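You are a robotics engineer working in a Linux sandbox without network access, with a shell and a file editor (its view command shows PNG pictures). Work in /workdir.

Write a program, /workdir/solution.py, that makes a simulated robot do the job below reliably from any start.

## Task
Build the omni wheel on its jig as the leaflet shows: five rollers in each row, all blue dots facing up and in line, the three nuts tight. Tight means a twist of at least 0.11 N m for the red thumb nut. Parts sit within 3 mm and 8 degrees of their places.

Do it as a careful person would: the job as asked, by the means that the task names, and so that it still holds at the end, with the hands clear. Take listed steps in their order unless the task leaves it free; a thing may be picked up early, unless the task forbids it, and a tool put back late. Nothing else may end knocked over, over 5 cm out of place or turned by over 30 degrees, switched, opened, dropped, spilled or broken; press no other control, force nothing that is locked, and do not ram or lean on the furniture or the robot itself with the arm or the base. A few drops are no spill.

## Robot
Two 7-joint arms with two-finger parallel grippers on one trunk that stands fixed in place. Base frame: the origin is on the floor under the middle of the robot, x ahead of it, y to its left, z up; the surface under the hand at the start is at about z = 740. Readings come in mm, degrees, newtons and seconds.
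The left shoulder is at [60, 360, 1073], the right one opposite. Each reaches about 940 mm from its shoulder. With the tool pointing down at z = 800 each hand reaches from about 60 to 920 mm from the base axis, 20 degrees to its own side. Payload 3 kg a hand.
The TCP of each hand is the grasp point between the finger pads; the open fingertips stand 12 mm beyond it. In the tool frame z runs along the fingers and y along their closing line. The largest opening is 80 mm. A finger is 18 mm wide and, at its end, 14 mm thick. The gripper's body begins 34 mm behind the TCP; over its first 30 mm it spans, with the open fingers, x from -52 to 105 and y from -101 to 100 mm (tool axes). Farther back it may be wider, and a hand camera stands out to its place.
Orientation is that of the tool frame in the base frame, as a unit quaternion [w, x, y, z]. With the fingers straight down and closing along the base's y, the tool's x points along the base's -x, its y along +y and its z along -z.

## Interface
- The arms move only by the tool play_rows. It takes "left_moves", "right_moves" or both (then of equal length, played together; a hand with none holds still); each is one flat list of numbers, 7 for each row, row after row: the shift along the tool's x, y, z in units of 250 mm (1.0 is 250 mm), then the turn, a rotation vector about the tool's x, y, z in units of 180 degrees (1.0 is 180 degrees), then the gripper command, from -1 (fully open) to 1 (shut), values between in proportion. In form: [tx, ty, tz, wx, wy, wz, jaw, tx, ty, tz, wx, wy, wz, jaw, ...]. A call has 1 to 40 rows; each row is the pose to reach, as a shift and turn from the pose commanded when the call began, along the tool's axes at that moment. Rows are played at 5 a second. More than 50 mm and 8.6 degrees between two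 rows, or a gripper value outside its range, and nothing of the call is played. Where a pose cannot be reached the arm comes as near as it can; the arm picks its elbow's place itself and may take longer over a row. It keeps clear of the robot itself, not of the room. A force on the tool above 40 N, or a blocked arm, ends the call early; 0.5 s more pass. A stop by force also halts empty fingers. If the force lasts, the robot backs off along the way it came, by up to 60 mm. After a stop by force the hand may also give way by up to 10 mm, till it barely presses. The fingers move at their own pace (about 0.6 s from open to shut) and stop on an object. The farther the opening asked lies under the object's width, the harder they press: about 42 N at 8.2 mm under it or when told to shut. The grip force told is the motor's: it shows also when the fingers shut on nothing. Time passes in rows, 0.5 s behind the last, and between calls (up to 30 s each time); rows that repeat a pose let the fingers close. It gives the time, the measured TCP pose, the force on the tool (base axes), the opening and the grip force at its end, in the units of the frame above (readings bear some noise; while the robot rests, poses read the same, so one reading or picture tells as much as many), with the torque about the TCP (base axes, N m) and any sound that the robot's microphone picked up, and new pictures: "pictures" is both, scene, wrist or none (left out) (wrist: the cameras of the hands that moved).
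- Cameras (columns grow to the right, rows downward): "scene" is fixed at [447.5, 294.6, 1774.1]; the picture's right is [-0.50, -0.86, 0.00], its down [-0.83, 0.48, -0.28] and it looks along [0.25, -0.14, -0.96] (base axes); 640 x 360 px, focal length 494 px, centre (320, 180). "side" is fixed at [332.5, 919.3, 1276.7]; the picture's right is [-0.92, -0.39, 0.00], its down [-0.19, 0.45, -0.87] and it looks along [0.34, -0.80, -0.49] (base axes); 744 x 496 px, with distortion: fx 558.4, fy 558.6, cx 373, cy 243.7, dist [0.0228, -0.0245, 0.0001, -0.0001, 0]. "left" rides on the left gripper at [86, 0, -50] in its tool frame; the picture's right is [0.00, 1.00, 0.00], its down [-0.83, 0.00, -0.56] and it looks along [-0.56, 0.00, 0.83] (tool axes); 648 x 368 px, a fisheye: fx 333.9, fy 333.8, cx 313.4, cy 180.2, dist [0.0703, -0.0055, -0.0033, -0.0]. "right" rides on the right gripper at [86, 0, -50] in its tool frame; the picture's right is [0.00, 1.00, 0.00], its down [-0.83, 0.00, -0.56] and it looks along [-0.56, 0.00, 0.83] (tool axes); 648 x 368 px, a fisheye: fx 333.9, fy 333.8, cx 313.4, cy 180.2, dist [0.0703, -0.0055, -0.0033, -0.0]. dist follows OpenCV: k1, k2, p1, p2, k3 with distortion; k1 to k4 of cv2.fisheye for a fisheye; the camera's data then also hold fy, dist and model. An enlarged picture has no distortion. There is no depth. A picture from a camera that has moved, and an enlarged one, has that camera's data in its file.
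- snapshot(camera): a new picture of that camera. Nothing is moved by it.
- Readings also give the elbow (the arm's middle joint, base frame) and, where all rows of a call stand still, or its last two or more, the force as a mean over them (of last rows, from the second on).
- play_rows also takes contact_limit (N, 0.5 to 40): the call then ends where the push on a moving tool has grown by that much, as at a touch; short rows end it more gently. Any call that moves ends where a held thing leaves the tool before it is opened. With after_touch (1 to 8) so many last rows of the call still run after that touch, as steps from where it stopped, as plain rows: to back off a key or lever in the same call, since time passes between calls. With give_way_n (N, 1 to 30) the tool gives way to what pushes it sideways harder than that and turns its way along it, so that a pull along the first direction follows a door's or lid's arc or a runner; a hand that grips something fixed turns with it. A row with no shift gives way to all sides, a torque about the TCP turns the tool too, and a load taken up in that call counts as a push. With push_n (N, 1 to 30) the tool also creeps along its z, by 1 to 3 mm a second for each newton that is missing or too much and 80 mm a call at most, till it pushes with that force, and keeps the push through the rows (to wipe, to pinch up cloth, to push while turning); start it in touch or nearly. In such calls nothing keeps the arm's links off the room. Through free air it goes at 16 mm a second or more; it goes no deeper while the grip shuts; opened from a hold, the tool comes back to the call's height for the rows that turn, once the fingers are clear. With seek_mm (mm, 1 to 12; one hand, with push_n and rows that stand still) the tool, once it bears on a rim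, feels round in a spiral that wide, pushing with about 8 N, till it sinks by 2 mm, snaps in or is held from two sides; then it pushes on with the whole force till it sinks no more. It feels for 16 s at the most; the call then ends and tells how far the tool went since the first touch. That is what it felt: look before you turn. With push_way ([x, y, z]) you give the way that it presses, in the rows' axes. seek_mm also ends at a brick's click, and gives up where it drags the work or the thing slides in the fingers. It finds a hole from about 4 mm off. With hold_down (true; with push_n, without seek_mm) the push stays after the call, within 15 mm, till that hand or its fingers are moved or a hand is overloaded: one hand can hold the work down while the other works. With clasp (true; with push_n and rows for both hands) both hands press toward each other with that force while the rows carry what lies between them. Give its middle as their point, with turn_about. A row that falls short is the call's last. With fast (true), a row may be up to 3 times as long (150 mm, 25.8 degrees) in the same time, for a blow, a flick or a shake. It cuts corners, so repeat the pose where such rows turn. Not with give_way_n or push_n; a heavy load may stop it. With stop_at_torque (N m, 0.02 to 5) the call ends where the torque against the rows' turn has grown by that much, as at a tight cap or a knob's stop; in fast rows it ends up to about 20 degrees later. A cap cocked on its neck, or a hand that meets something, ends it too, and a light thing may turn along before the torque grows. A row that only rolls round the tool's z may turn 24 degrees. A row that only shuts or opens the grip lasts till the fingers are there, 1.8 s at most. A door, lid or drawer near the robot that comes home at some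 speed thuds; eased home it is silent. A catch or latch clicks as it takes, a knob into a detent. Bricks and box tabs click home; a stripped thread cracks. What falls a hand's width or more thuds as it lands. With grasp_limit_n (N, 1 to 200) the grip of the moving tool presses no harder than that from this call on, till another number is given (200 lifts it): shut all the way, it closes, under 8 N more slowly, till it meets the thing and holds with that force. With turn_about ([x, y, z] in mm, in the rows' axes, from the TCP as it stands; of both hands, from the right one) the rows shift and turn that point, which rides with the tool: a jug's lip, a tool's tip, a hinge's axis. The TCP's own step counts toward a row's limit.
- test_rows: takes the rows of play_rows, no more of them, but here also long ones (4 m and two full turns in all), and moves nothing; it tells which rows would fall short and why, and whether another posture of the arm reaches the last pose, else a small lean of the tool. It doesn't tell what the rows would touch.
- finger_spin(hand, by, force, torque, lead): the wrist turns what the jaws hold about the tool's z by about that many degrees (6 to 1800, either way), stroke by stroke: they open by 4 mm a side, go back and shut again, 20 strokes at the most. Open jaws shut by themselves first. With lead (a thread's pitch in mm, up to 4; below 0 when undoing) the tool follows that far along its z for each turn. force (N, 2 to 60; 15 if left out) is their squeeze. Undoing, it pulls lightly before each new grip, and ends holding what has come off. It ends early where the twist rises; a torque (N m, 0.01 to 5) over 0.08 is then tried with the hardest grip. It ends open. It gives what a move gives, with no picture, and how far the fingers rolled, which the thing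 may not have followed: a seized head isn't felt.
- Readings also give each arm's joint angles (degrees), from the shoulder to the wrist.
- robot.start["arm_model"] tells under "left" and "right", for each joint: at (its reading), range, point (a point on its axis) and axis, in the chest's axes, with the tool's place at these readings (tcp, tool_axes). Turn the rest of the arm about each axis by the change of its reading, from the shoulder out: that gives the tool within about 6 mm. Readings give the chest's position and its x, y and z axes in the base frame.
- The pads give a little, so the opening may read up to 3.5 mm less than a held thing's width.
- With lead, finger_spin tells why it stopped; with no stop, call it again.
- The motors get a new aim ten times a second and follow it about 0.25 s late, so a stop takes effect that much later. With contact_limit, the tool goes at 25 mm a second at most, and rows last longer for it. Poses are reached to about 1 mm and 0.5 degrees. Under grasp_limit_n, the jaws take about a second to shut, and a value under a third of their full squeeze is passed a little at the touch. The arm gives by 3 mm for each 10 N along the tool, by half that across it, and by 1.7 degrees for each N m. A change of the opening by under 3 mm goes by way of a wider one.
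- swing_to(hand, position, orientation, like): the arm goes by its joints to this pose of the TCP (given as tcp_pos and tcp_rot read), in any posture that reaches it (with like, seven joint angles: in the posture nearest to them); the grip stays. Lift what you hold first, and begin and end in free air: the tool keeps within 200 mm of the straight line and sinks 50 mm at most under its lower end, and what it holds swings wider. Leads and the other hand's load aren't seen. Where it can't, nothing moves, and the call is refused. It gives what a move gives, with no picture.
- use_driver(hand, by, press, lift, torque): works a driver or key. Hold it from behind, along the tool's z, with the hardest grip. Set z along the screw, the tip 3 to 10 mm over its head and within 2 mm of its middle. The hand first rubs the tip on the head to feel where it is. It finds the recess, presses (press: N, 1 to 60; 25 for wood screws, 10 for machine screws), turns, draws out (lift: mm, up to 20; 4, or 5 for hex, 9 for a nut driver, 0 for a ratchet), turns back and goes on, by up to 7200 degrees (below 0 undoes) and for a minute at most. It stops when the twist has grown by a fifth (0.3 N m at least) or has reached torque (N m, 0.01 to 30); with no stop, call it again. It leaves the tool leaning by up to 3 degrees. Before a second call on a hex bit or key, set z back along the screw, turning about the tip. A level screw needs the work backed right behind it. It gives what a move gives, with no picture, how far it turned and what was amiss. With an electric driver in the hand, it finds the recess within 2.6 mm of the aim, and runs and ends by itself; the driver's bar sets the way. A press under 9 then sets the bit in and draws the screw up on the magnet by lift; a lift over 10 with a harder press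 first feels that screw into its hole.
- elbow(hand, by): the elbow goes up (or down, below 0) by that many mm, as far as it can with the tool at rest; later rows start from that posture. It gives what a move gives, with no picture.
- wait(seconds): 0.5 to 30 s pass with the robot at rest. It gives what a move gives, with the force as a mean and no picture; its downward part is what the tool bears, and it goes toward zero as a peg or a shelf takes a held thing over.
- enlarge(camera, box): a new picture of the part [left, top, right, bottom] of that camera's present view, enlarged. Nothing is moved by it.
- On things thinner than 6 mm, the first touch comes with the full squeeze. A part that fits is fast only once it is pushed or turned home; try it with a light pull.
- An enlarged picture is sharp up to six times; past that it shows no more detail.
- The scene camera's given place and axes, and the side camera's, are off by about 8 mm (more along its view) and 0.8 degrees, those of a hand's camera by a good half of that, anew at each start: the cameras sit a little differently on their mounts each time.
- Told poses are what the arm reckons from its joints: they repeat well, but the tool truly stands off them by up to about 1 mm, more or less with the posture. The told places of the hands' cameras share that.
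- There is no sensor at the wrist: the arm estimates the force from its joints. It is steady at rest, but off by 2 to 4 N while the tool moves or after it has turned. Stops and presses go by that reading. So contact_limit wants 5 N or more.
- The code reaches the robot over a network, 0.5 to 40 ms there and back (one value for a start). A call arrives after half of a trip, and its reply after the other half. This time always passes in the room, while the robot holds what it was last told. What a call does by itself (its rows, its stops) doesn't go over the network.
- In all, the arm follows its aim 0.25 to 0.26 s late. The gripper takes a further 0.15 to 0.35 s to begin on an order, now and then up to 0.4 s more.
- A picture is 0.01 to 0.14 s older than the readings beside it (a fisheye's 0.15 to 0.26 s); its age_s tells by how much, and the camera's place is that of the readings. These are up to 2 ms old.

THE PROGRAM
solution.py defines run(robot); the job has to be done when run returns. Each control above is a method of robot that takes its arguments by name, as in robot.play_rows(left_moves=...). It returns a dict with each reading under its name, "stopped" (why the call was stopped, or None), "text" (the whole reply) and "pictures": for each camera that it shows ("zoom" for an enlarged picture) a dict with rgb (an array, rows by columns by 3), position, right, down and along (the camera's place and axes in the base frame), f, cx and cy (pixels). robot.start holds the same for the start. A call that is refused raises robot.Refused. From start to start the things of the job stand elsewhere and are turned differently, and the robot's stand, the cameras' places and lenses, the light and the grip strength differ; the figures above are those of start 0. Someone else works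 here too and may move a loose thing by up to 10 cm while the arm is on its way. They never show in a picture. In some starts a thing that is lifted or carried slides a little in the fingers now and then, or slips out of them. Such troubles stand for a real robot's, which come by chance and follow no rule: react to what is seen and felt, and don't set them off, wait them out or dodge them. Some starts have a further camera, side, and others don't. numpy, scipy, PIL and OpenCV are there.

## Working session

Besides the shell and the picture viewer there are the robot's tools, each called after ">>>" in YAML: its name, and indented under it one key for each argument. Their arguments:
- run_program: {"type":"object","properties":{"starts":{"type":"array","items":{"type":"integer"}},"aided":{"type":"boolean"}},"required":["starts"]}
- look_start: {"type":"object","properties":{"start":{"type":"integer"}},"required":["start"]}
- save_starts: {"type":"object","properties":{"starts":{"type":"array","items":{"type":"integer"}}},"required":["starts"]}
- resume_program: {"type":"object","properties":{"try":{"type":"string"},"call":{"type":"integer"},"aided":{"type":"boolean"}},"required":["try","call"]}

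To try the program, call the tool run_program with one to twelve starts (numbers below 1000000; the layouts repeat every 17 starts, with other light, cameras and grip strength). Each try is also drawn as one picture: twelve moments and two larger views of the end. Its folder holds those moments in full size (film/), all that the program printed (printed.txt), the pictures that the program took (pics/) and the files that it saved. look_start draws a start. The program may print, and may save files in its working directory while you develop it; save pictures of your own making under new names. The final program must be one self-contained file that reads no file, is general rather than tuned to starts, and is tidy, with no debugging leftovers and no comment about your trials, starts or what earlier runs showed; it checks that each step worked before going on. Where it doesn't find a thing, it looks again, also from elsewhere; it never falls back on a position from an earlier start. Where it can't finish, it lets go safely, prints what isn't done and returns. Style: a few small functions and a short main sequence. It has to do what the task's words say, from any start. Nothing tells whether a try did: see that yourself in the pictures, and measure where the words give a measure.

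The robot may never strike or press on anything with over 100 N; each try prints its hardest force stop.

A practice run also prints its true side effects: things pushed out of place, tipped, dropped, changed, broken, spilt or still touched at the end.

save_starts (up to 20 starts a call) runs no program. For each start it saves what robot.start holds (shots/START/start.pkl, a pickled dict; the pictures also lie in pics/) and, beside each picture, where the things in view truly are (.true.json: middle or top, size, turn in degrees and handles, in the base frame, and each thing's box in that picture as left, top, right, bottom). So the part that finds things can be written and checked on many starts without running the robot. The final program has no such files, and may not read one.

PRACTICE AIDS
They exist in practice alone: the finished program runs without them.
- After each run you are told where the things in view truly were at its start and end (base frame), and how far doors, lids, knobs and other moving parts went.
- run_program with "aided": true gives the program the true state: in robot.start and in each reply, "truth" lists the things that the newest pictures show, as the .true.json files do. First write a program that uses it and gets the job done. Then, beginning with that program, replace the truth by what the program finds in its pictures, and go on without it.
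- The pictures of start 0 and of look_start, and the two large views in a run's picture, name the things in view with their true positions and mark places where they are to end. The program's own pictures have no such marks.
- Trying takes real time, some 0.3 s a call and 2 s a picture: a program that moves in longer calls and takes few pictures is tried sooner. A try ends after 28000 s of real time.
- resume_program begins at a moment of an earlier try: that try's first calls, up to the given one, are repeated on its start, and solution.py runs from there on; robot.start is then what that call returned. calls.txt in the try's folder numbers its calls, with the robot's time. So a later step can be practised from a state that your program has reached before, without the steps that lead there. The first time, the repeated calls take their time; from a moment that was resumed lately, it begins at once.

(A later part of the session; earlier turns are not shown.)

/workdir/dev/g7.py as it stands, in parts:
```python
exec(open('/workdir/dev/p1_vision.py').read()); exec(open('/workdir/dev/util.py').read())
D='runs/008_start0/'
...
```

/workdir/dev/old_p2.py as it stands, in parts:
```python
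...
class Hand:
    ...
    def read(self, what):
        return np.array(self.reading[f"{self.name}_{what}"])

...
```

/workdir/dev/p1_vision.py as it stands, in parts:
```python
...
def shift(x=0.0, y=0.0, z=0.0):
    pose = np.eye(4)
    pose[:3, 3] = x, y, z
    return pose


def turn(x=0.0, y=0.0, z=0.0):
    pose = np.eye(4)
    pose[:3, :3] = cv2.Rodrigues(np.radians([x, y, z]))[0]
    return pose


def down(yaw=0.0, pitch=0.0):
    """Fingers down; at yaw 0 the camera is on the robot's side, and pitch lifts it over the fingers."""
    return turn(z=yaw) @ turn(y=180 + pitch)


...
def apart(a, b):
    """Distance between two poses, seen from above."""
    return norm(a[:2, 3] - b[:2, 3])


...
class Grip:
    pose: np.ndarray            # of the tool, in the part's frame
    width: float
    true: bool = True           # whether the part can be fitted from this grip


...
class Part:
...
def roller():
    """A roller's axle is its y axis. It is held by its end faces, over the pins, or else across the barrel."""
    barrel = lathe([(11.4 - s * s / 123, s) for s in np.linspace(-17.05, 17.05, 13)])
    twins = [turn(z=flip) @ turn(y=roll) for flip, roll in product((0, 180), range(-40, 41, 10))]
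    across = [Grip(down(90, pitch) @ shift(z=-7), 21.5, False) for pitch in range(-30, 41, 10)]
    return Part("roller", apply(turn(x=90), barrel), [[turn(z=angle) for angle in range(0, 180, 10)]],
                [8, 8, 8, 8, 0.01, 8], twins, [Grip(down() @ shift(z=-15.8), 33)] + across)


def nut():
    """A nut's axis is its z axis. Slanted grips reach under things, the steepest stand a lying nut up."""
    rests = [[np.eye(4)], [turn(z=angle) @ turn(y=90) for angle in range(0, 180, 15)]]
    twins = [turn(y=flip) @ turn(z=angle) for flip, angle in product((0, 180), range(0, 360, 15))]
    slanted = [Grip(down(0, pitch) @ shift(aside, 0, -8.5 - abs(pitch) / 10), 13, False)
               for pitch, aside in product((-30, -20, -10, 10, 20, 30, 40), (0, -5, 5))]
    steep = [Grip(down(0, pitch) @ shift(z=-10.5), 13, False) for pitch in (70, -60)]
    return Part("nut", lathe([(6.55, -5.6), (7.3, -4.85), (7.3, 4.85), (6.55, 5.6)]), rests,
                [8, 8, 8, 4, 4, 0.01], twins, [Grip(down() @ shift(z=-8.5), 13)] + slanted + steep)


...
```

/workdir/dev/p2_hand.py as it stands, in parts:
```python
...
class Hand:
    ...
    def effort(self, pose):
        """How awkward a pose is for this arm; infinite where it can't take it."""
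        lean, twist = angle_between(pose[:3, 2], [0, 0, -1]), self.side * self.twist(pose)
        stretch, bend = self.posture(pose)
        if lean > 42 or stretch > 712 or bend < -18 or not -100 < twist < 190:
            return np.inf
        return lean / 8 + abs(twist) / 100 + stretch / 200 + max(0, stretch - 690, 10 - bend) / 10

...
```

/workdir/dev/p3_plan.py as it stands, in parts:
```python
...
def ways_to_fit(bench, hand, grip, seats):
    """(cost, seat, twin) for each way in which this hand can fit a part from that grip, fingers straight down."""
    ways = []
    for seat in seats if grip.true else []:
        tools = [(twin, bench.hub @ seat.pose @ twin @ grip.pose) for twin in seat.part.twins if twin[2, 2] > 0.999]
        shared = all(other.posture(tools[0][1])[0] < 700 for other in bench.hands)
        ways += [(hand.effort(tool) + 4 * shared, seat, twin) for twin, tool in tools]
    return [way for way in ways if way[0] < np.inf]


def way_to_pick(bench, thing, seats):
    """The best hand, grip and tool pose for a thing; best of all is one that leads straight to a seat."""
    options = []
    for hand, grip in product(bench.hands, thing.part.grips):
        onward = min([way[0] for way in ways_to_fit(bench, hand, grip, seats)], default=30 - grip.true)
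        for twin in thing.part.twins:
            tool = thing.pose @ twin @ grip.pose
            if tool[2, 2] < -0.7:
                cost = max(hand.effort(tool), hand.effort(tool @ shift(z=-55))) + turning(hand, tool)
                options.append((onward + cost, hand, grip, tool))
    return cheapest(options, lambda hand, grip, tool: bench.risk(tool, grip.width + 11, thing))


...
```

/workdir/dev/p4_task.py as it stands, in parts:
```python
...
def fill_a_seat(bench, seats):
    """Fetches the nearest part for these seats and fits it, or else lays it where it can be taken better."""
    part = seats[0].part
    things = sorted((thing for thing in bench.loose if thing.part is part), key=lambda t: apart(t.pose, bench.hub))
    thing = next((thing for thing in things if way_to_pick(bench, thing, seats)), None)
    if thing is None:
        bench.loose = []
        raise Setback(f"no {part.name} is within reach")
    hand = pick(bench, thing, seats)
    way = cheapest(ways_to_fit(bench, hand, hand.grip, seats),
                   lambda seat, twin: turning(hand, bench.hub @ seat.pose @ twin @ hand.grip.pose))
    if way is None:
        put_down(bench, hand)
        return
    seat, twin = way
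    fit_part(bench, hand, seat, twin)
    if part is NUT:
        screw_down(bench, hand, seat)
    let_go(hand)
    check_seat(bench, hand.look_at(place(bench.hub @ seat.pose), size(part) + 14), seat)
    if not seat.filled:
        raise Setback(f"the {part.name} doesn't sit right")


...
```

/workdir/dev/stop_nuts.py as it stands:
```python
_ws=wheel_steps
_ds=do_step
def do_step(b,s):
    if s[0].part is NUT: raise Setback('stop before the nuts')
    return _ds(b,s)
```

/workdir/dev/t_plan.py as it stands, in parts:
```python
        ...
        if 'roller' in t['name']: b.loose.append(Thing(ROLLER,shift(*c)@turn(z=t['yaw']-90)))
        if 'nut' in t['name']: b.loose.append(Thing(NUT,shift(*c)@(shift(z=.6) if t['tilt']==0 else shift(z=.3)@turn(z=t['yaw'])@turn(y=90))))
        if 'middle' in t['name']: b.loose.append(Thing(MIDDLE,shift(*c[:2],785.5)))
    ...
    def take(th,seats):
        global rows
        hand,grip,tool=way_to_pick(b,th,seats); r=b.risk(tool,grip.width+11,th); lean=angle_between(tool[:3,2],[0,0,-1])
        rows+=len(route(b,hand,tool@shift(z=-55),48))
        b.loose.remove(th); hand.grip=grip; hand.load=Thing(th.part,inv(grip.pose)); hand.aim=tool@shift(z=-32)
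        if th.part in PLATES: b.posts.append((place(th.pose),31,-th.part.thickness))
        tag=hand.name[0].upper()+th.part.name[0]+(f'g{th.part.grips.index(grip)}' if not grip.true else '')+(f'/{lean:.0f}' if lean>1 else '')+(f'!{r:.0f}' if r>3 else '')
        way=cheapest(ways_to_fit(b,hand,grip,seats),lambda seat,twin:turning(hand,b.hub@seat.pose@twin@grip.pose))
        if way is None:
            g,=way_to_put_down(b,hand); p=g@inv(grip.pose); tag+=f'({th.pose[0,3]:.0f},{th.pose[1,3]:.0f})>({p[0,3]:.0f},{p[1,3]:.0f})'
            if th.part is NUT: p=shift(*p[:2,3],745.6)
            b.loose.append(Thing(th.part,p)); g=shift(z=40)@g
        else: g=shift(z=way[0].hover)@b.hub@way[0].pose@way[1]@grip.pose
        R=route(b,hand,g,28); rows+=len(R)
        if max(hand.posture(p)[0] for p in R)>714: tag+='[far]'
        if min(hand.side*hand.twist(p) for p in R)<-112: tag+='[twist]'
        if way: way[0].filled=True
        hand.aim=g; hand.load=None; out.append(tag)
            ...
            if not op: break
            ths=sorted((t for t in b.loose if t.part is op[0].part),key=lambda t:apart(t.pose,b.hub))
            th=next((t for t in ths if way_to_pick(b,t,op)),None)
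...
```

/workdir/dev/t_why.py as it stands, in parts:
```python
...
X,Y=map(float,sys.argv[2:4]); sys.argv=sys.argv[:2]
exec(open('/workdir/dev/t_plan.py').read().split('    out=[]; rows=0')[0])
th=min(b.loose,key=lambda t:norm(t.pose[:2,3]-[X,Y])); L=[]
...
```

View /tmp/a.png

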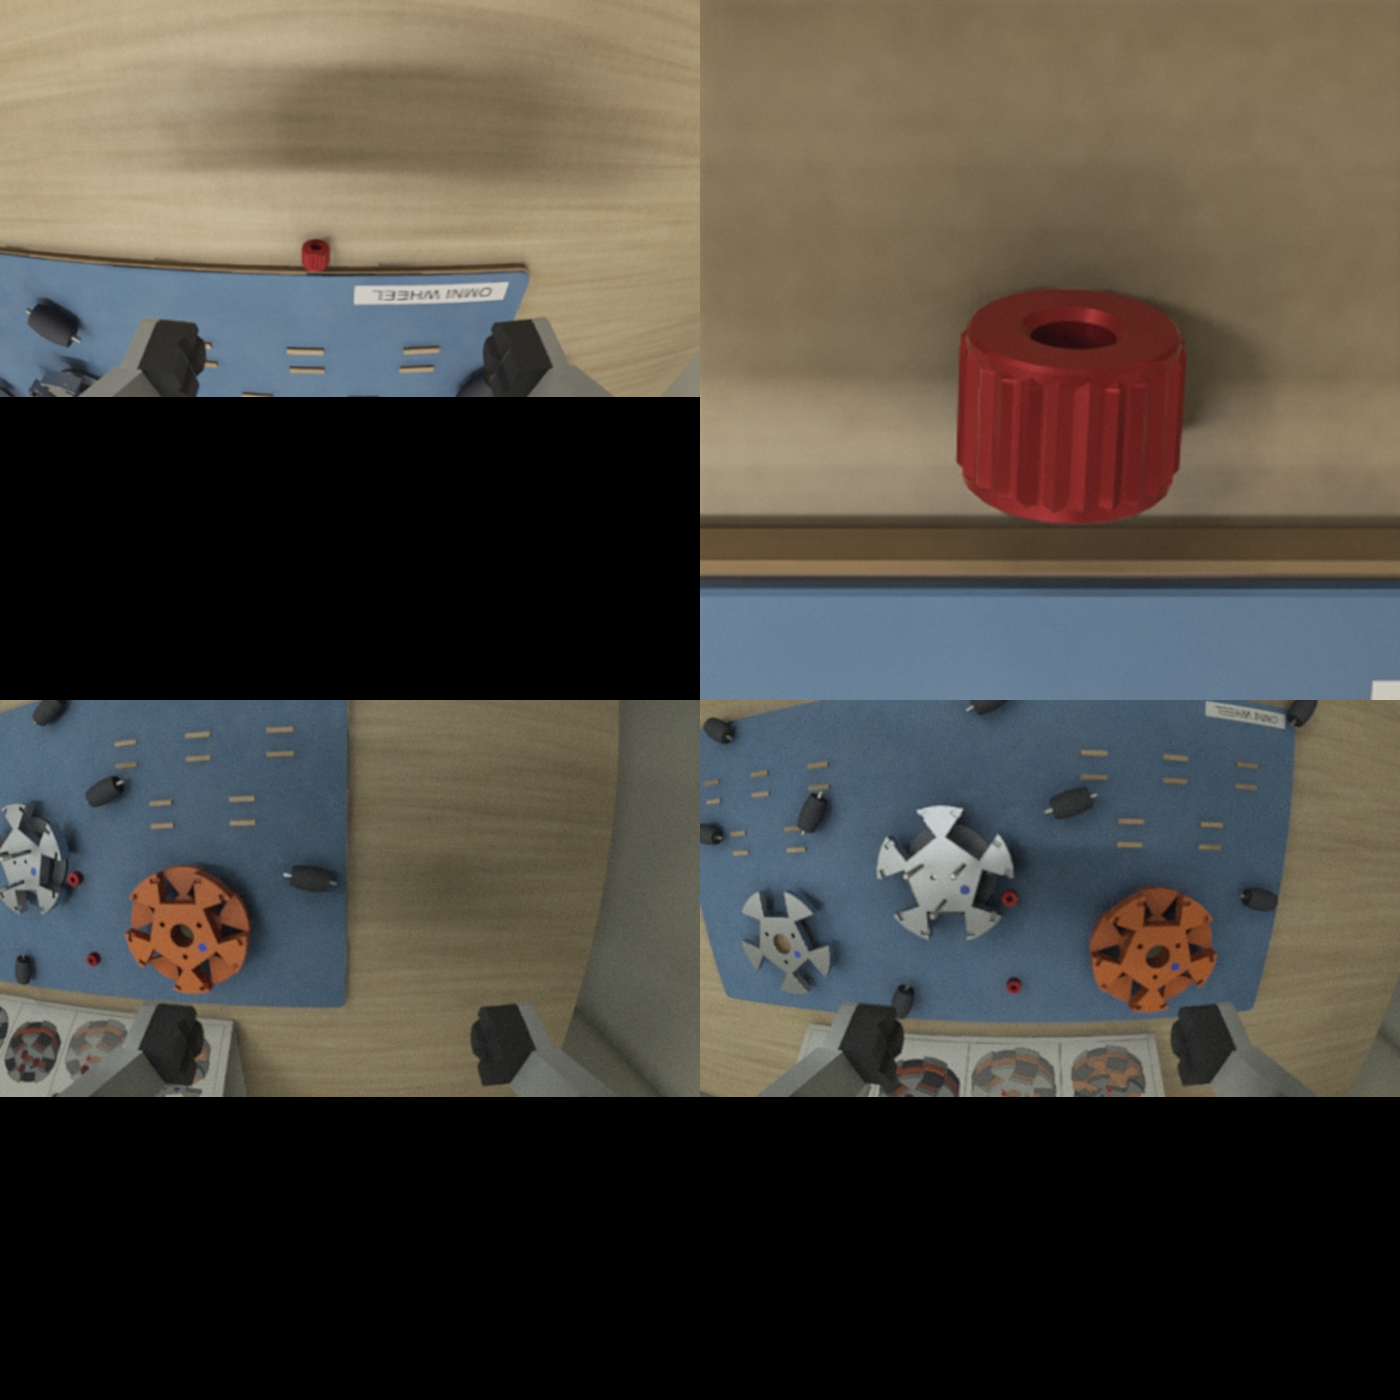

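```bash
cd /workdir && python3 - <<'E'
s=open('dev/p1_vision.py').read()
a=s.index('    slanted = [Grip'); b=s.index('    return Part("nut"')
s=s[:a]+'''    slanted = [Grip(shift(aside, 0, abs(pitch) / 6.2 - 4) @ down(0, pitch) @ shift(z=-12), 13, False)
               for pitch, aside in product(range(-30, 31, 10), (0, -3, 3, -6, 6))]
    steep = [Grip(down(0, pitch) @ shift(z=-10.5), 13, False) for pitch in (70, -60)]
    by_faces = Grip(turn(x=90) @ shift(z=-8.5), 10.5, False)
'''+s[b:]
s=s.replace("[Grip(down() @ shift(z=-8.5), 13)] + slanted + steep)","[Grip(down() @ shift(z=-8.5), 13), *steep, *slanted, by_faces])")
s=s.replace("shift(z=-7), 21.5, False) for pitch in range(-30, 41, 10)]","shift(z=-8.5), 21.5, False) for pitch in range(-30, 41, 5)]")
# a grip's drawback replaces the flag
s=s.replace("    true: bool = True           # whether the part can be fitted from this grip","    drawback: float = 0.0       # a part can be fitted only from a grip without one")
s=s.replace("21.5, False)","21.5, 1)").replace("shift(z=-12), 13, False)","shift(z=-12), 13, 1 + abs(aside))").replace("shift(z=-10.5), 13, False)","shift(z=-10.5), 13, 1)").replace("10.5, False)","10.5, 20)")
open('dev/p1_vision.py','w').write(s)
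s=open('dev/p3_plan.py').read()
s=s.replace("for seat in seats if grip.true else []:","for seat in [] if grip.drawback else seats:").replace("default=30 - grip.true","default=30 + grip.drawback")
open('dev/p3_plan.py','w').write(s)
s=open('dev/p2_hand.py').read()
s=s.replace("twist < 190","twist < 195")
open('dev/p2_hand.py','w').write(s)
s=open('dev/p4_task.py').read()
s=s.replace("    things = sorted((thing for thing in bench.loose if thing.part is part), key=lambda t: apart(t.pose, bench.hub))","    behind = bench.board @ shift(60)\n    things = sorted((thing for thing in bench.loose if thing.part is part), key=lambda t: apart(t.pose, behind))")
open('dev/p4_task.py','w').write(s)
s=open('dev/t_plan.py').read()
s=s.replace("if not grip.true else","if grip.drawback else").replace("turn(z=t['yaw'])@turn(y=90)","turn(z=t['yaw']+90)@turn(y=90)").replace("key=lambda t:apart(t.pose,b.hub))","key=lambda t:apart(t.pose,b.hub@shift(60)))")
open('dev/t_plan.py','w').write(s)
E
python3 dev/t_plan.py | grep -n 'STUCK\|NOWAY\|^11\|^0\|\[' ; dev/mk.sh dbg.py stop_nuts.py
```

```text
1:0 Ln(700,38)>(456,175) Ln(703,230)>(366,0) Lr/10 Lr Lr Rr Lr Lm Lr Lr Lr Lr Lr Rs Ln Lng2/30(493,344)>(456,-0) Ln Ln rows 555 3s
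12:11 Lng32/20!10(700,85)>(456,0) Rrg5/14(814,-32)>(416,75) Rr/20!19 Rr Lr Lr Lr Lm Rr Lr Lr Rr Lr Rs Ln Ln Ln rows 533 5s
1160 ../solution.py
```

>>> run_program:
  starts: [0,11,3,5]
  aided: true

```text
start 0: the program ran to its end; ended at 448 s after 384 calls; force stops 0; side effects: none; picture: runs/010_start0/film.png
truly, at the start (base frame, mm): orange middle plate middle [747.0, 320.0, 774.0], turned -90.0 degrees; silver side plate middle [748.0, -60.0, 767.0], turned -90.0 degrees; black roller middle [462.0, -35.0, 751.0], turned 173.0 degrees; black roller middle [699.0, 462.0, 759.0], turned 32.0 degrees; black roller middle [628.0, 529.0, 751.0], turned -22.0 degrees; black roller middle [559.0, 150.0, 759.0], turned -120.0 degrees; black roller middle [613.0, 458.0, 759.0], turned -23.0 degrees; black roller middle [471.0, -138.0, 751.0], turned -138.0 degrees; black roller middle [460.0, 66.0, 751.0], turned 129.0 degrees; black roller middle [633.0, -172.0, 759.0], turned -156.0 degrees; black roller middle [785.0, 110.0, 759.0], turned 143.0 degrees; black roller middle [591.0, 21.0, 759.0], turned 6.0 degrees; red thumb nut middle [493.0, 344.0, 747.0], turned -92.0 degrees; red thumb nut middle [700.0, 38.0, 753.0], turned 10.0 degrees; red thumb nut middle [703.0, 230.0, 753.0], turned 94.0 degrees; silver wheel hub middle [674.0, 130.0, 791.0], turned -90.0 degrees
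truly, at the end (base frame, mm): orange middle plate middle [747.0, 320.0, 774.0], turned -90.0 degrees; silver side plate middle [748.0, -60.0, 767.0], turned -90.0 degrees; black roller middle [702.0, 81.0, 777.0], turned -161.0 degrees; black roller middle [448.0, 50.0, 751.0], turned 52.0 degrees; black roller middle [628.0, 529.0, 751.0], turned -22.0 degrees; black roller middle [360.0, 1.0, 751.0], turned 130.0 degrees; black roller middle [612.0, 455.0, 759.0], turned -23.0 degrees; black roller middle [471.0, -138.0, 751.0], turned -138.0 degrees; black roller middle [647.0, 99.0, 795.0], turned 125.0 degrees; black roller middle [647.0, 160.0, 795.0], turned -124.0 degrees; black roller middle [735.0, 130.0, 766.0], turned 90.0 degrees; black roller middle [701.0, 178.0, 777.0], turned -19.0 degrees; red thumb nut middle [493.0, 344.0, 747.0], turned -92.0 degrees; red thumb nut middle [399.0, 124.0, 745.0], turned 32.0 degrees; red thumb nut middle [457.0, 175.0, 745.0], turned 43.0 degrees
er [635.1 100.4 776.7  35.8   1.7] 0.94
[372|781]   SEAT 3 [-0.13  0.45  0.69  1.7   0.04 -0.3 ]
[372|783]    rec v161 roller [692.  82. 776.] -> roller [ 691.3   81.9  777.1 -251.9    0.9] 0.85
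[372|783]   SEAT 4 [ 0.16 -0.53  1.09 -0.87 -0.03  0.09]
[372|785]    rec v163 roller [684. -12. 783.] -> None
[372|786]    rec v164 roller [696. -54. 783.] -> None
[372|788]    rec v165 roller [719. 126. 783.] -> roller [726.9 130.6 776.    7.5   8.6] 0.72
[372|789]    rec v166 roller [728. -12. 783.] -> None
[372|789] SURVEY missing [0, 0, 0, 0] n 12
[372|789] PICK roller [ 699.6  463.7  759.4 -238.4    0.6]
[384|797]    rec v167 roller [700. 464. 759.] -> roller [ 698.3  465.2  759.2 -237.6    0.4] 1.0
[391|804] PICKED roller left grip 0 w 32.9 [698.  465.2 807.2 -57.6 179.6] J [-21.6, 39.2, 13.0, 104.4, -13.6, 37.3, -58.2]
[395|811]   load v168 [ 1.16 -0.18  0.48 -0.04  0.    0.03]
[395|813]   wheel v169 [675.56 130.28 779.     0.07]
[397|815]   play left False miss [-2.14 -0.53 -6.68 -0.07 -0.34  0.01] F [-1.1, 1.5, 12.2] w 32.9 []
[400|822]   play left False miss [ 1.66 -0.33  5.25  0.14  0.25 -0.08] F [-3.0, 1.3, 3.0] w 32.9 []
[401|825]   lined [  0.42  -0.17 -13.47  -0.32  -0.23  -0.16]
[403|828]   play left False miss [ 0.82  0.21 -3.46 -0.36 -0.05  0.13] F [-1.2, -0.1, 2.5] w 32.9 ["stopped in row 6 (left hand): the force on the tool changed by as much as was asked; the commanded pose now lies on the row's line"]
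[404|831]   load v170 [ 1.43  0.04  0.31 -0.08  0.    0.06]
Trying again: the wheel isn't where it was.
[414|843]    rec v172 roller [448.  49. 752.] -> roller [ 448.6   50.2  751.4 -218.7    0.2] 0.98
[414|843] PUT [446.5  50.  822.8 -38.7 180. ]
Trying again: the wheel isn't where it was.
Trying again: the wheel isn't where it was.
Trying again: the wheel isn't where it was.
Trying again: the wheel isn't where it was.
Trying again: the wheel isn't where it was.
Trying again: the wheel isn't where it was.
Trying again: the wheel isn't where it was.
Trying again: the wheel isn't where it was.
Trying again: the wheel isn't where it was.
Trying again: the wheel isn't where it was.
Trying again: the wheel isn't where it was.
Trying again: the wheel isn't where it was.
Trying again: the wheel isn't where it was.
Trying again: the wheel isn't where it was.
Trying again: the wheel isn't where it was.
Trying again: the wheel isn't where it was.
Stopped: too many tries have failed. Not done: lower rollers, middle plate, upper rollers, side plate, nuts.

start 11: the program ran to its end; ended at 344 s after 312 calls; force stops 0; side effects: none; picture: runs/010_start11/film.png
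truly, at the start (base frame, mm): orange middle plate middle [747.0, 220.0, 774.0], turned -90.0 degrees; silver side plate middle [748.0, -160.0, 767.0], turned -90.0 degrees; black roller middle [614.0, 139.0, 759.0], turned -70.0 degrees; black roller middle [506.0, 369.0, 759.0], turned -36.0 degrees; black roller middle [522.0, 71.0, 759.0], turned -60.0 degrees; black roller middle [701.0, 336.0, 759.0], turned 80.0 degrees; black roller middle [474.0, 187.0, 751.0], turned 10.0 degrees; black roller middle [814.0, -32.0, 759.0], turned -24.0 degrees; black roller middle [516.0, -225.0, 759.0], turned 58.0 degrees; black roller middle [626.0, -257.0, 759.0], turned 77.0 degrees; black roller middle [615.0, -104.0, 759.0], turned -34.0 degrees; black roller middle [464.0, -90.0, 751.0], turned 69.0 degrees; red thumb nut middle [700.0, 85.0, 753.0], turned 38.0 degrees; red thumb nut middle [472.0, 232.0, 745.0], turned 111.0 degrees; red thumb nut middle [793.0, 87.0, 753.0], turned 120.0 degrees; silver wheel hub middle [674.0, 30.0, 791.0], turned -90.0 degrees
truly, at the end (base frame, mm): orange middle plate middle [747.0, 220.0, 774.0], turned -90.0 degrees; silver side plate middle [748.0, -160.0, 767.0], turned -90.0 degrees; black roller middle [624.0, 62.0, 769.0], turned -120.0 degrees; black roller middle [417.0, 297.0, 751.0], turned -52.0 degrees; black roller middle [713.0, 41.0, 799.0], turned -85.0 degrees; black roller middle [698.0, 337.0, 759.0], turned 80.0 degrees; black roller middle [447.0, -1.0, 751.0], turned 47.0 degrees; black roller middle [629.0, 3.0, 771.0], turned 130.0 degrees; black roller middle [514.0, -223.0, 759.0], turned 58.0 degrees; black roller middle [623.0, -256.0, 759.0], turned 77.0 degrees; black roller middle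 [676.0, 86.0, 786.0], turned -13.0 degrees; black roller middle [684.0, -11.0, 789.0], turned 24.0 degrees; red thumb nut middle [700.0, 85.0, 753.0], turned 38.0 degrees; red thumb nut middle [472.0, 232.0, 745.0], turned 111.0 degrees; red thumb nut middle [793.0, 87.0, 753.0], turned 120.0 degrees
134 roller [633.   0. 776.] -> roller [633.    0.1 777.2  35.5   0.5] 0.9
[264|620]   SEAT 3 [ 0.46 -0.25  1.49 -0.47 -0.04 -0.25]
[264|621]    rec v135 roller [690. -19. 776.] -> roller [ 690.3  -18.3  776.7 -252.3    0.3] 0.84
[264|621]   SEAT 4 [-0.39  0.01  1.04 -0.3  -0.03 -0.02]
[264|623] SURVEY missing [0, 0, 0, 0] n 11
[264|624] PICK roller [ 473.8  187.1  751.4 -258.8    1.3]
[274|637]    rec v137 roller [474. 187. 751.] -> roller [ 473.8  186.2  751.  -259.6    0. ] 0.98
[280|650] PICKED roller left grip 0 w 33.0 [473.7 186.5 799.2 -79.6 180. ] J [-16.3, 21.5, 33.1, 144.7, -34.5, 20.4, -31.8]
[283|661]   load v138 [-1.38 -1.06 -0.14  0.03  0.   -0.03]
[283|663]   wheel v139 [673.24  30.53 779.95   0.17]
[285|668]   play left False miss [-2.97 -1.   -7.44  0.02 -0.12  0.14] F [-1.5, -2.5, 12.0] w 33.0 []
[288|686]   play left False miss [ 2.5   0.76  6.73 -0.09  0.2  -0.3 ] F [0.1, -1.1, 2.0] w 33.0 []
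[289|689]   lined [  0.6   -0.06 -12.88   0.02   0.36   0.06]
[291|694]   play left False miss [-1.61  0.11 -4.92 -0.   -0.19 -0.06] F [-1.1, 0.1, 0.1] w 33.0 ["stopped in row 6 (left hand): the force on the tool changed by as much as was asked; the commanded pose now lies on the row's line"]
[292|698]   load v140 [-1.31 -1.04 -0.28  0.07  0.   -0.05]
Trying again: the wheel isn't where it was.
[301|712]    rec v142 roller [444.   0. 752.] -> roller [ 447.1   -1.8  750.5 -223.     0.2] 0.91
[301|712] PUT [446.    0.  822.8 -43.  180. ]
Trying again: the wheel isn't where it was.
Trying again: the wheel isn't where it was.
Trying again: the wheel isn't where it was.
Trying again: the wheel isn't where it was.
Trying again: the wheel isn't where it was.
Trying again: the wheel isn't where it was.
Trying again: the wheel isn't where it was.
Trying again: the wheel isn't where it was.
Trying again: the wheel isn't where it was.
Trying again: the wheel isn't where it was.
Trying again: the wheel isn't where it was.
Trying again: the wheel isn't where it was.
Trying again: the wheel isn't where it was.
Trying again: the wheel isn't where it was.
Trying again: the wheel isn't where it was.
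Trying again: the wheel isn't where it was.
Trying again: the wheel isn't where it was.
Trying again: the wheel isn't where it was.
Trying again: the wheel isn't where it was.
Trying again: the wheel isn't where it was.
Trying again: the wheel isn't where it was.
Stopped: too many tries have failed. Not done: lower rollers, middle plate, upper rollers, side plate, nuts.

start 3: the program ran to its end; ended at 1311 s after 1249 calls; force stops 1, the hardest at 41 N; side effects: none; picture: runs/010_start3/film.png
truly, at the start (base frame, mm): orange middle plate middle [797.0, 220.0, 774.0], turned -90.0 degrees; silver side plate middle [798.0, -160.0, 767.0], turned -90.0 degrees; black roller middle [587.0, -109.0, 759.0], turned -102.0 degrees; black roller middle [559.0, 168.0, 759.0], turned -85.0 degrees; black roller middle [659.0, 346.0, 759.0], turned -9.0 degrees; black roller middle [512.0, 107.0, 751.0], turned 162.0 degrees; black roller middle [763.0, 344.0, 759.0], turned 162.0 degrees; black roller middle [521.0, 36.0, 751.0], turned -89.0 degrees; black roller middle [477.0, -81.0, 751.0], turned 66.0 degrees; black roller middle [728.0, -70.0, 759.0], turned 171.0 degrees; black roller middle [844.0, 20.0, 759.0], turned -149.0 degrees; black roller middle [601.0, -182.0, 759.0], turned 101.0 degrees; red thumb nut middle [804.0, -57.0, 753.0], turned -137.0 degrees; red thumb nut middle [652.0, 62.0, 753.0], turned 16.0 degrees; red thumb nut middle [591.0, -335.0, 745.0], turned 17.0 degrees; silver wheel hub middle [724.0, 30.0, 791.0], turned -90.0 degrees
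truly, at the end (base frame, mm): orange middle plate middle [725.0, 30.0, 790.0], turned -90.0 degrees; silver side plate middle [798.0, -160.0, 767.0], turned -90.0 degrees; black roller middle [776.0, 30.0, 776.0], turned -90.0 degrees; black roller middle [673.0, 30.0, 799.0], turned -90.0 degrees; black roller middle [765.0, -1.0, 799.0], turned -126.0 degrees; black roller middle [766.0, 60.0, 799.0], turned 126.0 degrees; black roller middle [709.0, 78.0, 799.0], turned -162.0 degrees; black roller middle [684.0, 60.0, 776.0], turned -126.0 degrees; black roller middle [683.0, 1.0, 776.0], turned 126.0 degrees; black roller middle [741.0, 79.0, 776.0], turned 162.0 degrees; black roller middle [842.0, 23.0, 759.0], turned -149.0 degrees; black roller middle [741.0, -18.0, 776.0], turned -162.0 degrees; red thumb nut middle [507.0, -175.0, 745.0], turned -160.0 degrees; red thumb nut middle [475.0, 198.0, 745.0], turned 26.0 degrees; red thumb nut middle [591.0, -335.0, 745.0], turned 17.0 degrees
v731 nut [719.  39. 755.] -> None
[1253|2453]    rec v732 nut [734.  44. 755.] -> None
[1253|2454]    rec v733 nut [741.  -1. 755.] -> nut [ 728.7   14.2  776.  -196.1   84.8] 0.66
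[1260|2461]    rec v735 roller [774. 238. 755.] -> None
[1260|2462]    rec v736 nut [476. 203. 755.] -> nut [476.  201.8 750.7   0.    0.9] 0.88
[1264|2467]    rec v738 roller [678.  56. 755.] -> None
[1264|2469]    rec v739 roller [745.  78. 755.] -> None
[1264|2470]    rec v740 roller [799. 251. 755.] -> None
[1264|2472]    rec v741 roller [843.  32. 755.] -> roller [ 842.2   25.4  758.5 -239.3    0.6] 0.96
[1268|2473]   play left False miss [-1.21 13.41 -0.5  -0.05  0.04 -0.36] F [-1.0, 0.3, -1.2] w 79.8 ['left hand out of reach, approached as far as the arm can: row 6 (row 6: joint 1 at its end (1 is at the shoulder); short by 14.0 m']
Trying again: the left hand didn't arrive: out of reach.
[1269|2478]    rec v743 nut [694. -11. 755.] -> None
[1269|2480]    rec v744 nut [717.  40. 755.] -> None
[1269|2482]    rec v745 nut [732.  45. 755.] -> None
[1280|2491]   play left False miss [-0.83 11.51 -0.36  0.11 -0.08  0.02] F [0.3, 1.3, -1.2] w 79.8 ['left hand out of reach, approached as far as the arm can: row 6 (row 6: joint 1 at its end (1 is at the shoulder); short by 11.0 m']
Trying again: the left hand didn't arrive: out of reach.
[1282|2495]    rec v749 nut [694. -10. 755.] -> None
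[1282|2497]    rec v750 nut [729.  44. 755.] -> None
[1292|2506]   play left False miss [-1.07 11.71 -0.87  0.07 -0.08  0.25] F [-1.1, 1.3, -1.1] w 79.8 ['left hand out of reach, approached as far as the arm can: row 6 (row 6: joint 1 at its end (1 is at the shoulder); short by 13.0 m']
Trying again: the left hand didn't arrive: out of reach.
[1294|2511]    rec v754 nut [695. -11. 755.] -> None
[1294|2513]    rec v755 nut [716.  40. 755.] -> None
[1294|2515]    rec v756 nut [781. -11. 755.] -> None
[1305|2525]   play left False miss [-0.21  9.51 -0.03  0.19 -0.08 -0.43] F [-1.5, 0.5, -1.1] w 79.8 ['left hand out of reach, approached as far as the arm can: row 6 (row 6: joint 1 at its end (1 is at the shoulder); short by 10.0 m']
Trying again: the left hand didn't arrive: out of reach.
Stopped: too many tries have failed. Not done: upper rollers, side plate, nuts.
[1308|2527]   play left False miss [-4.72  1.21 13.29  0.11  0.    0.02] F [-2.0, 0.1, -2.0] w 79.8 ['left hand out of reach, approached as far as the arm can: row 1 (row 1: joint 1 at its end (1 is at the shoulder); short by 14.0 m']

start 5: the program ran to its end; ended at 450 s after 335 calls; force stops 0; side effects: none; picture: runs/010_start5/film.png
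truly, at the start (base frame, mm): orange middle plate middle [747.0, 170.0, 774.0], turned -90.0 degrees; silver side plate middle [748.0, -210.0, 767.0], turned -90.0 degrees; black roller middle [640.0, 242.0, 759.0], turned -112.0 degrees; black roller middle [511.0, 126.0, 759.0], turned -32.0 degrees; black roller middle [582.0, 222.0, 759.0], turned 101.0 degrees; black roller middle [642.0, 393.0, 751.0], turned -69.0 degrees; black roller middle [473.0, 155.0, 751.0], turned 143.0 degrees; black roller middle [624.0, 87.0, 759.0], turned -24.0 degrees; black roller middle [464.0, -60.0, 751.0], turned 129.0 degrees; black roller middle [458.0, -128.0, 751.0], turned 104.0 degrees; black roller middle [786.0, -21.0, 759.0], turned -119.0 degrees; black roller middle [572.0, -371.0, 755.0], turned 97.0 degrees; red thumb nut middle [715.0, 338.0, 745.0], turned 180.0 degrees; red thumb nut middle [431.0, 236.0, 745.0], turned 160.0 degrees; red thumb nut middle [523.0, -263.0, 753.0], turned -32.0 degrees; silver wheel hub middle [674.0, -20.0, 791.0], turned -90.0 degrees
truly, at the end (base frame, mm): orange middle plate middle [747.0, 170.0, 774.0], turned -90.0 degrees; silver side plate middle [748.0, -210.0, 767.0], turned -90.0 degrees; black roller middle [640.0, 242.0, 759.0], turned -112.0 degrees; black roller middle [511.0, 126.0, 759.0], turned -32.0 degrees; black roller middle [582.0, 222.0, 759.0], turned 101.0 degrees; black roller middle [642.0, 393.0, 751.0], turned -69.0 degrees; black roller middle [473.0, 155.0, 751.0], turned 143.0 degrees; black roller middle [624.0, 87.0, 759.0], turned -24.0 degrees; black roller middle [464.0, -60.0, 751.0], turned 129.0 degrees; black roller middle [458.0, -128.0, 751.0], turned 104.0 degrees; black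 roller middle [451.0, 43.0, 751.0], turned -128.0 degrees; black roller middle [572.0, -371.0, 755.0], turned 97.0 degrees; red thumb nut middle [715.0, 338.0, 745.0], turned 180.0 degrees; red thumb nut middle [431.0, 236.0, 745.0], turned 160.0 degrees; red thumb nut middle [523.0, -263.0, 753.0], turned -32.0 degrees
n: row 2 (row 2: joint 1 at its end (1 is at the shoulder); short by 13.0 m']
Trying again: the left hand didn't arrive: out of reach.
[438|847]   play left False miss [20.03 15.07  2.87 -2.1  -1.67 14.51] F [3.2, -2.1, 0.8] w 80.0 ['left hand out of reach, approached as far as the arm can: row 2 (row 2: joint 1 at its end (1 is at the shoulder); short by 13.0 m']
Trying again: the left hand didn't arrive: out of reach.
[439|848]   play left False miss [20.03 15.07  2.87 -2.1  -1.67 14.51] F [3.0, -2.3, 0.8] w 80.0 ['left hand out of reach, approached as far as the arm can: row 2 (row 2: joint 1 at its end (1 is at the shoulder); short by 13.0 m']
Trying again: the left hand didn't arrive: out of reach.
[440|849]   play left False miss [20.08 15.15  2.88 -2.1  -1.67 14.51] F [3.1, -2.2, 1.0] w 80.0 ['left hand out of reach, approached as far as the arm can: row 2 (row 2: joint 1 at its end (1 is at the shoulder); short by 13.0 m']
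Trying again: the left hand didn't arrive: out of reach.
[441|850]   play left False miss [20.03 15.07  2.87 -2.1  -1.67 14.51] F [3.0, -2.6, 1.0] w 80.0 ['left hand out of reach, approached as far as the arm can: row 2 (row 2: joint 1 at its end (1 is at the shoulder); short by 13.0 m']
Trying again: the left hand didn't arrive: out of reach.
[442|851]   play left False miss [20.03 15.07  2.87 -2.1  -1.67 14.51] F [3.0, -2.7, 1.1] w 80.0 ['left hand out of reach, approached as far as the arm can: row 2 (row 2: joint 1 at its end (1 is at the shoulder); short by 13.0 m']
Trying again: the left hand didn't arrive: out of reach.
[443|851]   play left False miss [20.03 15.07  2.87 -2.1  -1.67 14.51] F [2.9, -2.5, 1.1] w 80.0 ['left hand out of reach, approached as far as the arm can: row 2 (row 2: joint 1 at its end (1 is at the shoulder); short by 13.0 m']
Trying again: the left hand didn't arrive: out of reach.
[444|852]   play left False miss [20.03 15.07  2.87 -2.1  -1.67 14.51] F [3.0, -2.6, 1.0] w 80.0 ['left hand out of reach, approached as far as the arm can: row 2 (row 2: joint 1 at its end (1 is at the shoulder); short by 13.0 m']
Trying again: the left hand didn't arrive: out of reach.
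Stopped: too many tries have failed. Not done: lower rollers, middle plate, upper rollers, side plate, nuts.
[446|854]   play left False miss [-9.62  1.3  93.86  0.1  -0.41 -0.51] F [1.6, -1.2, -1.2] w 80.0 ['left hand out of reach, approached as far as the arm can: row 2 (row 2: joint 1 at its end (1 is at the shoulder); short by 17.0 m']
```

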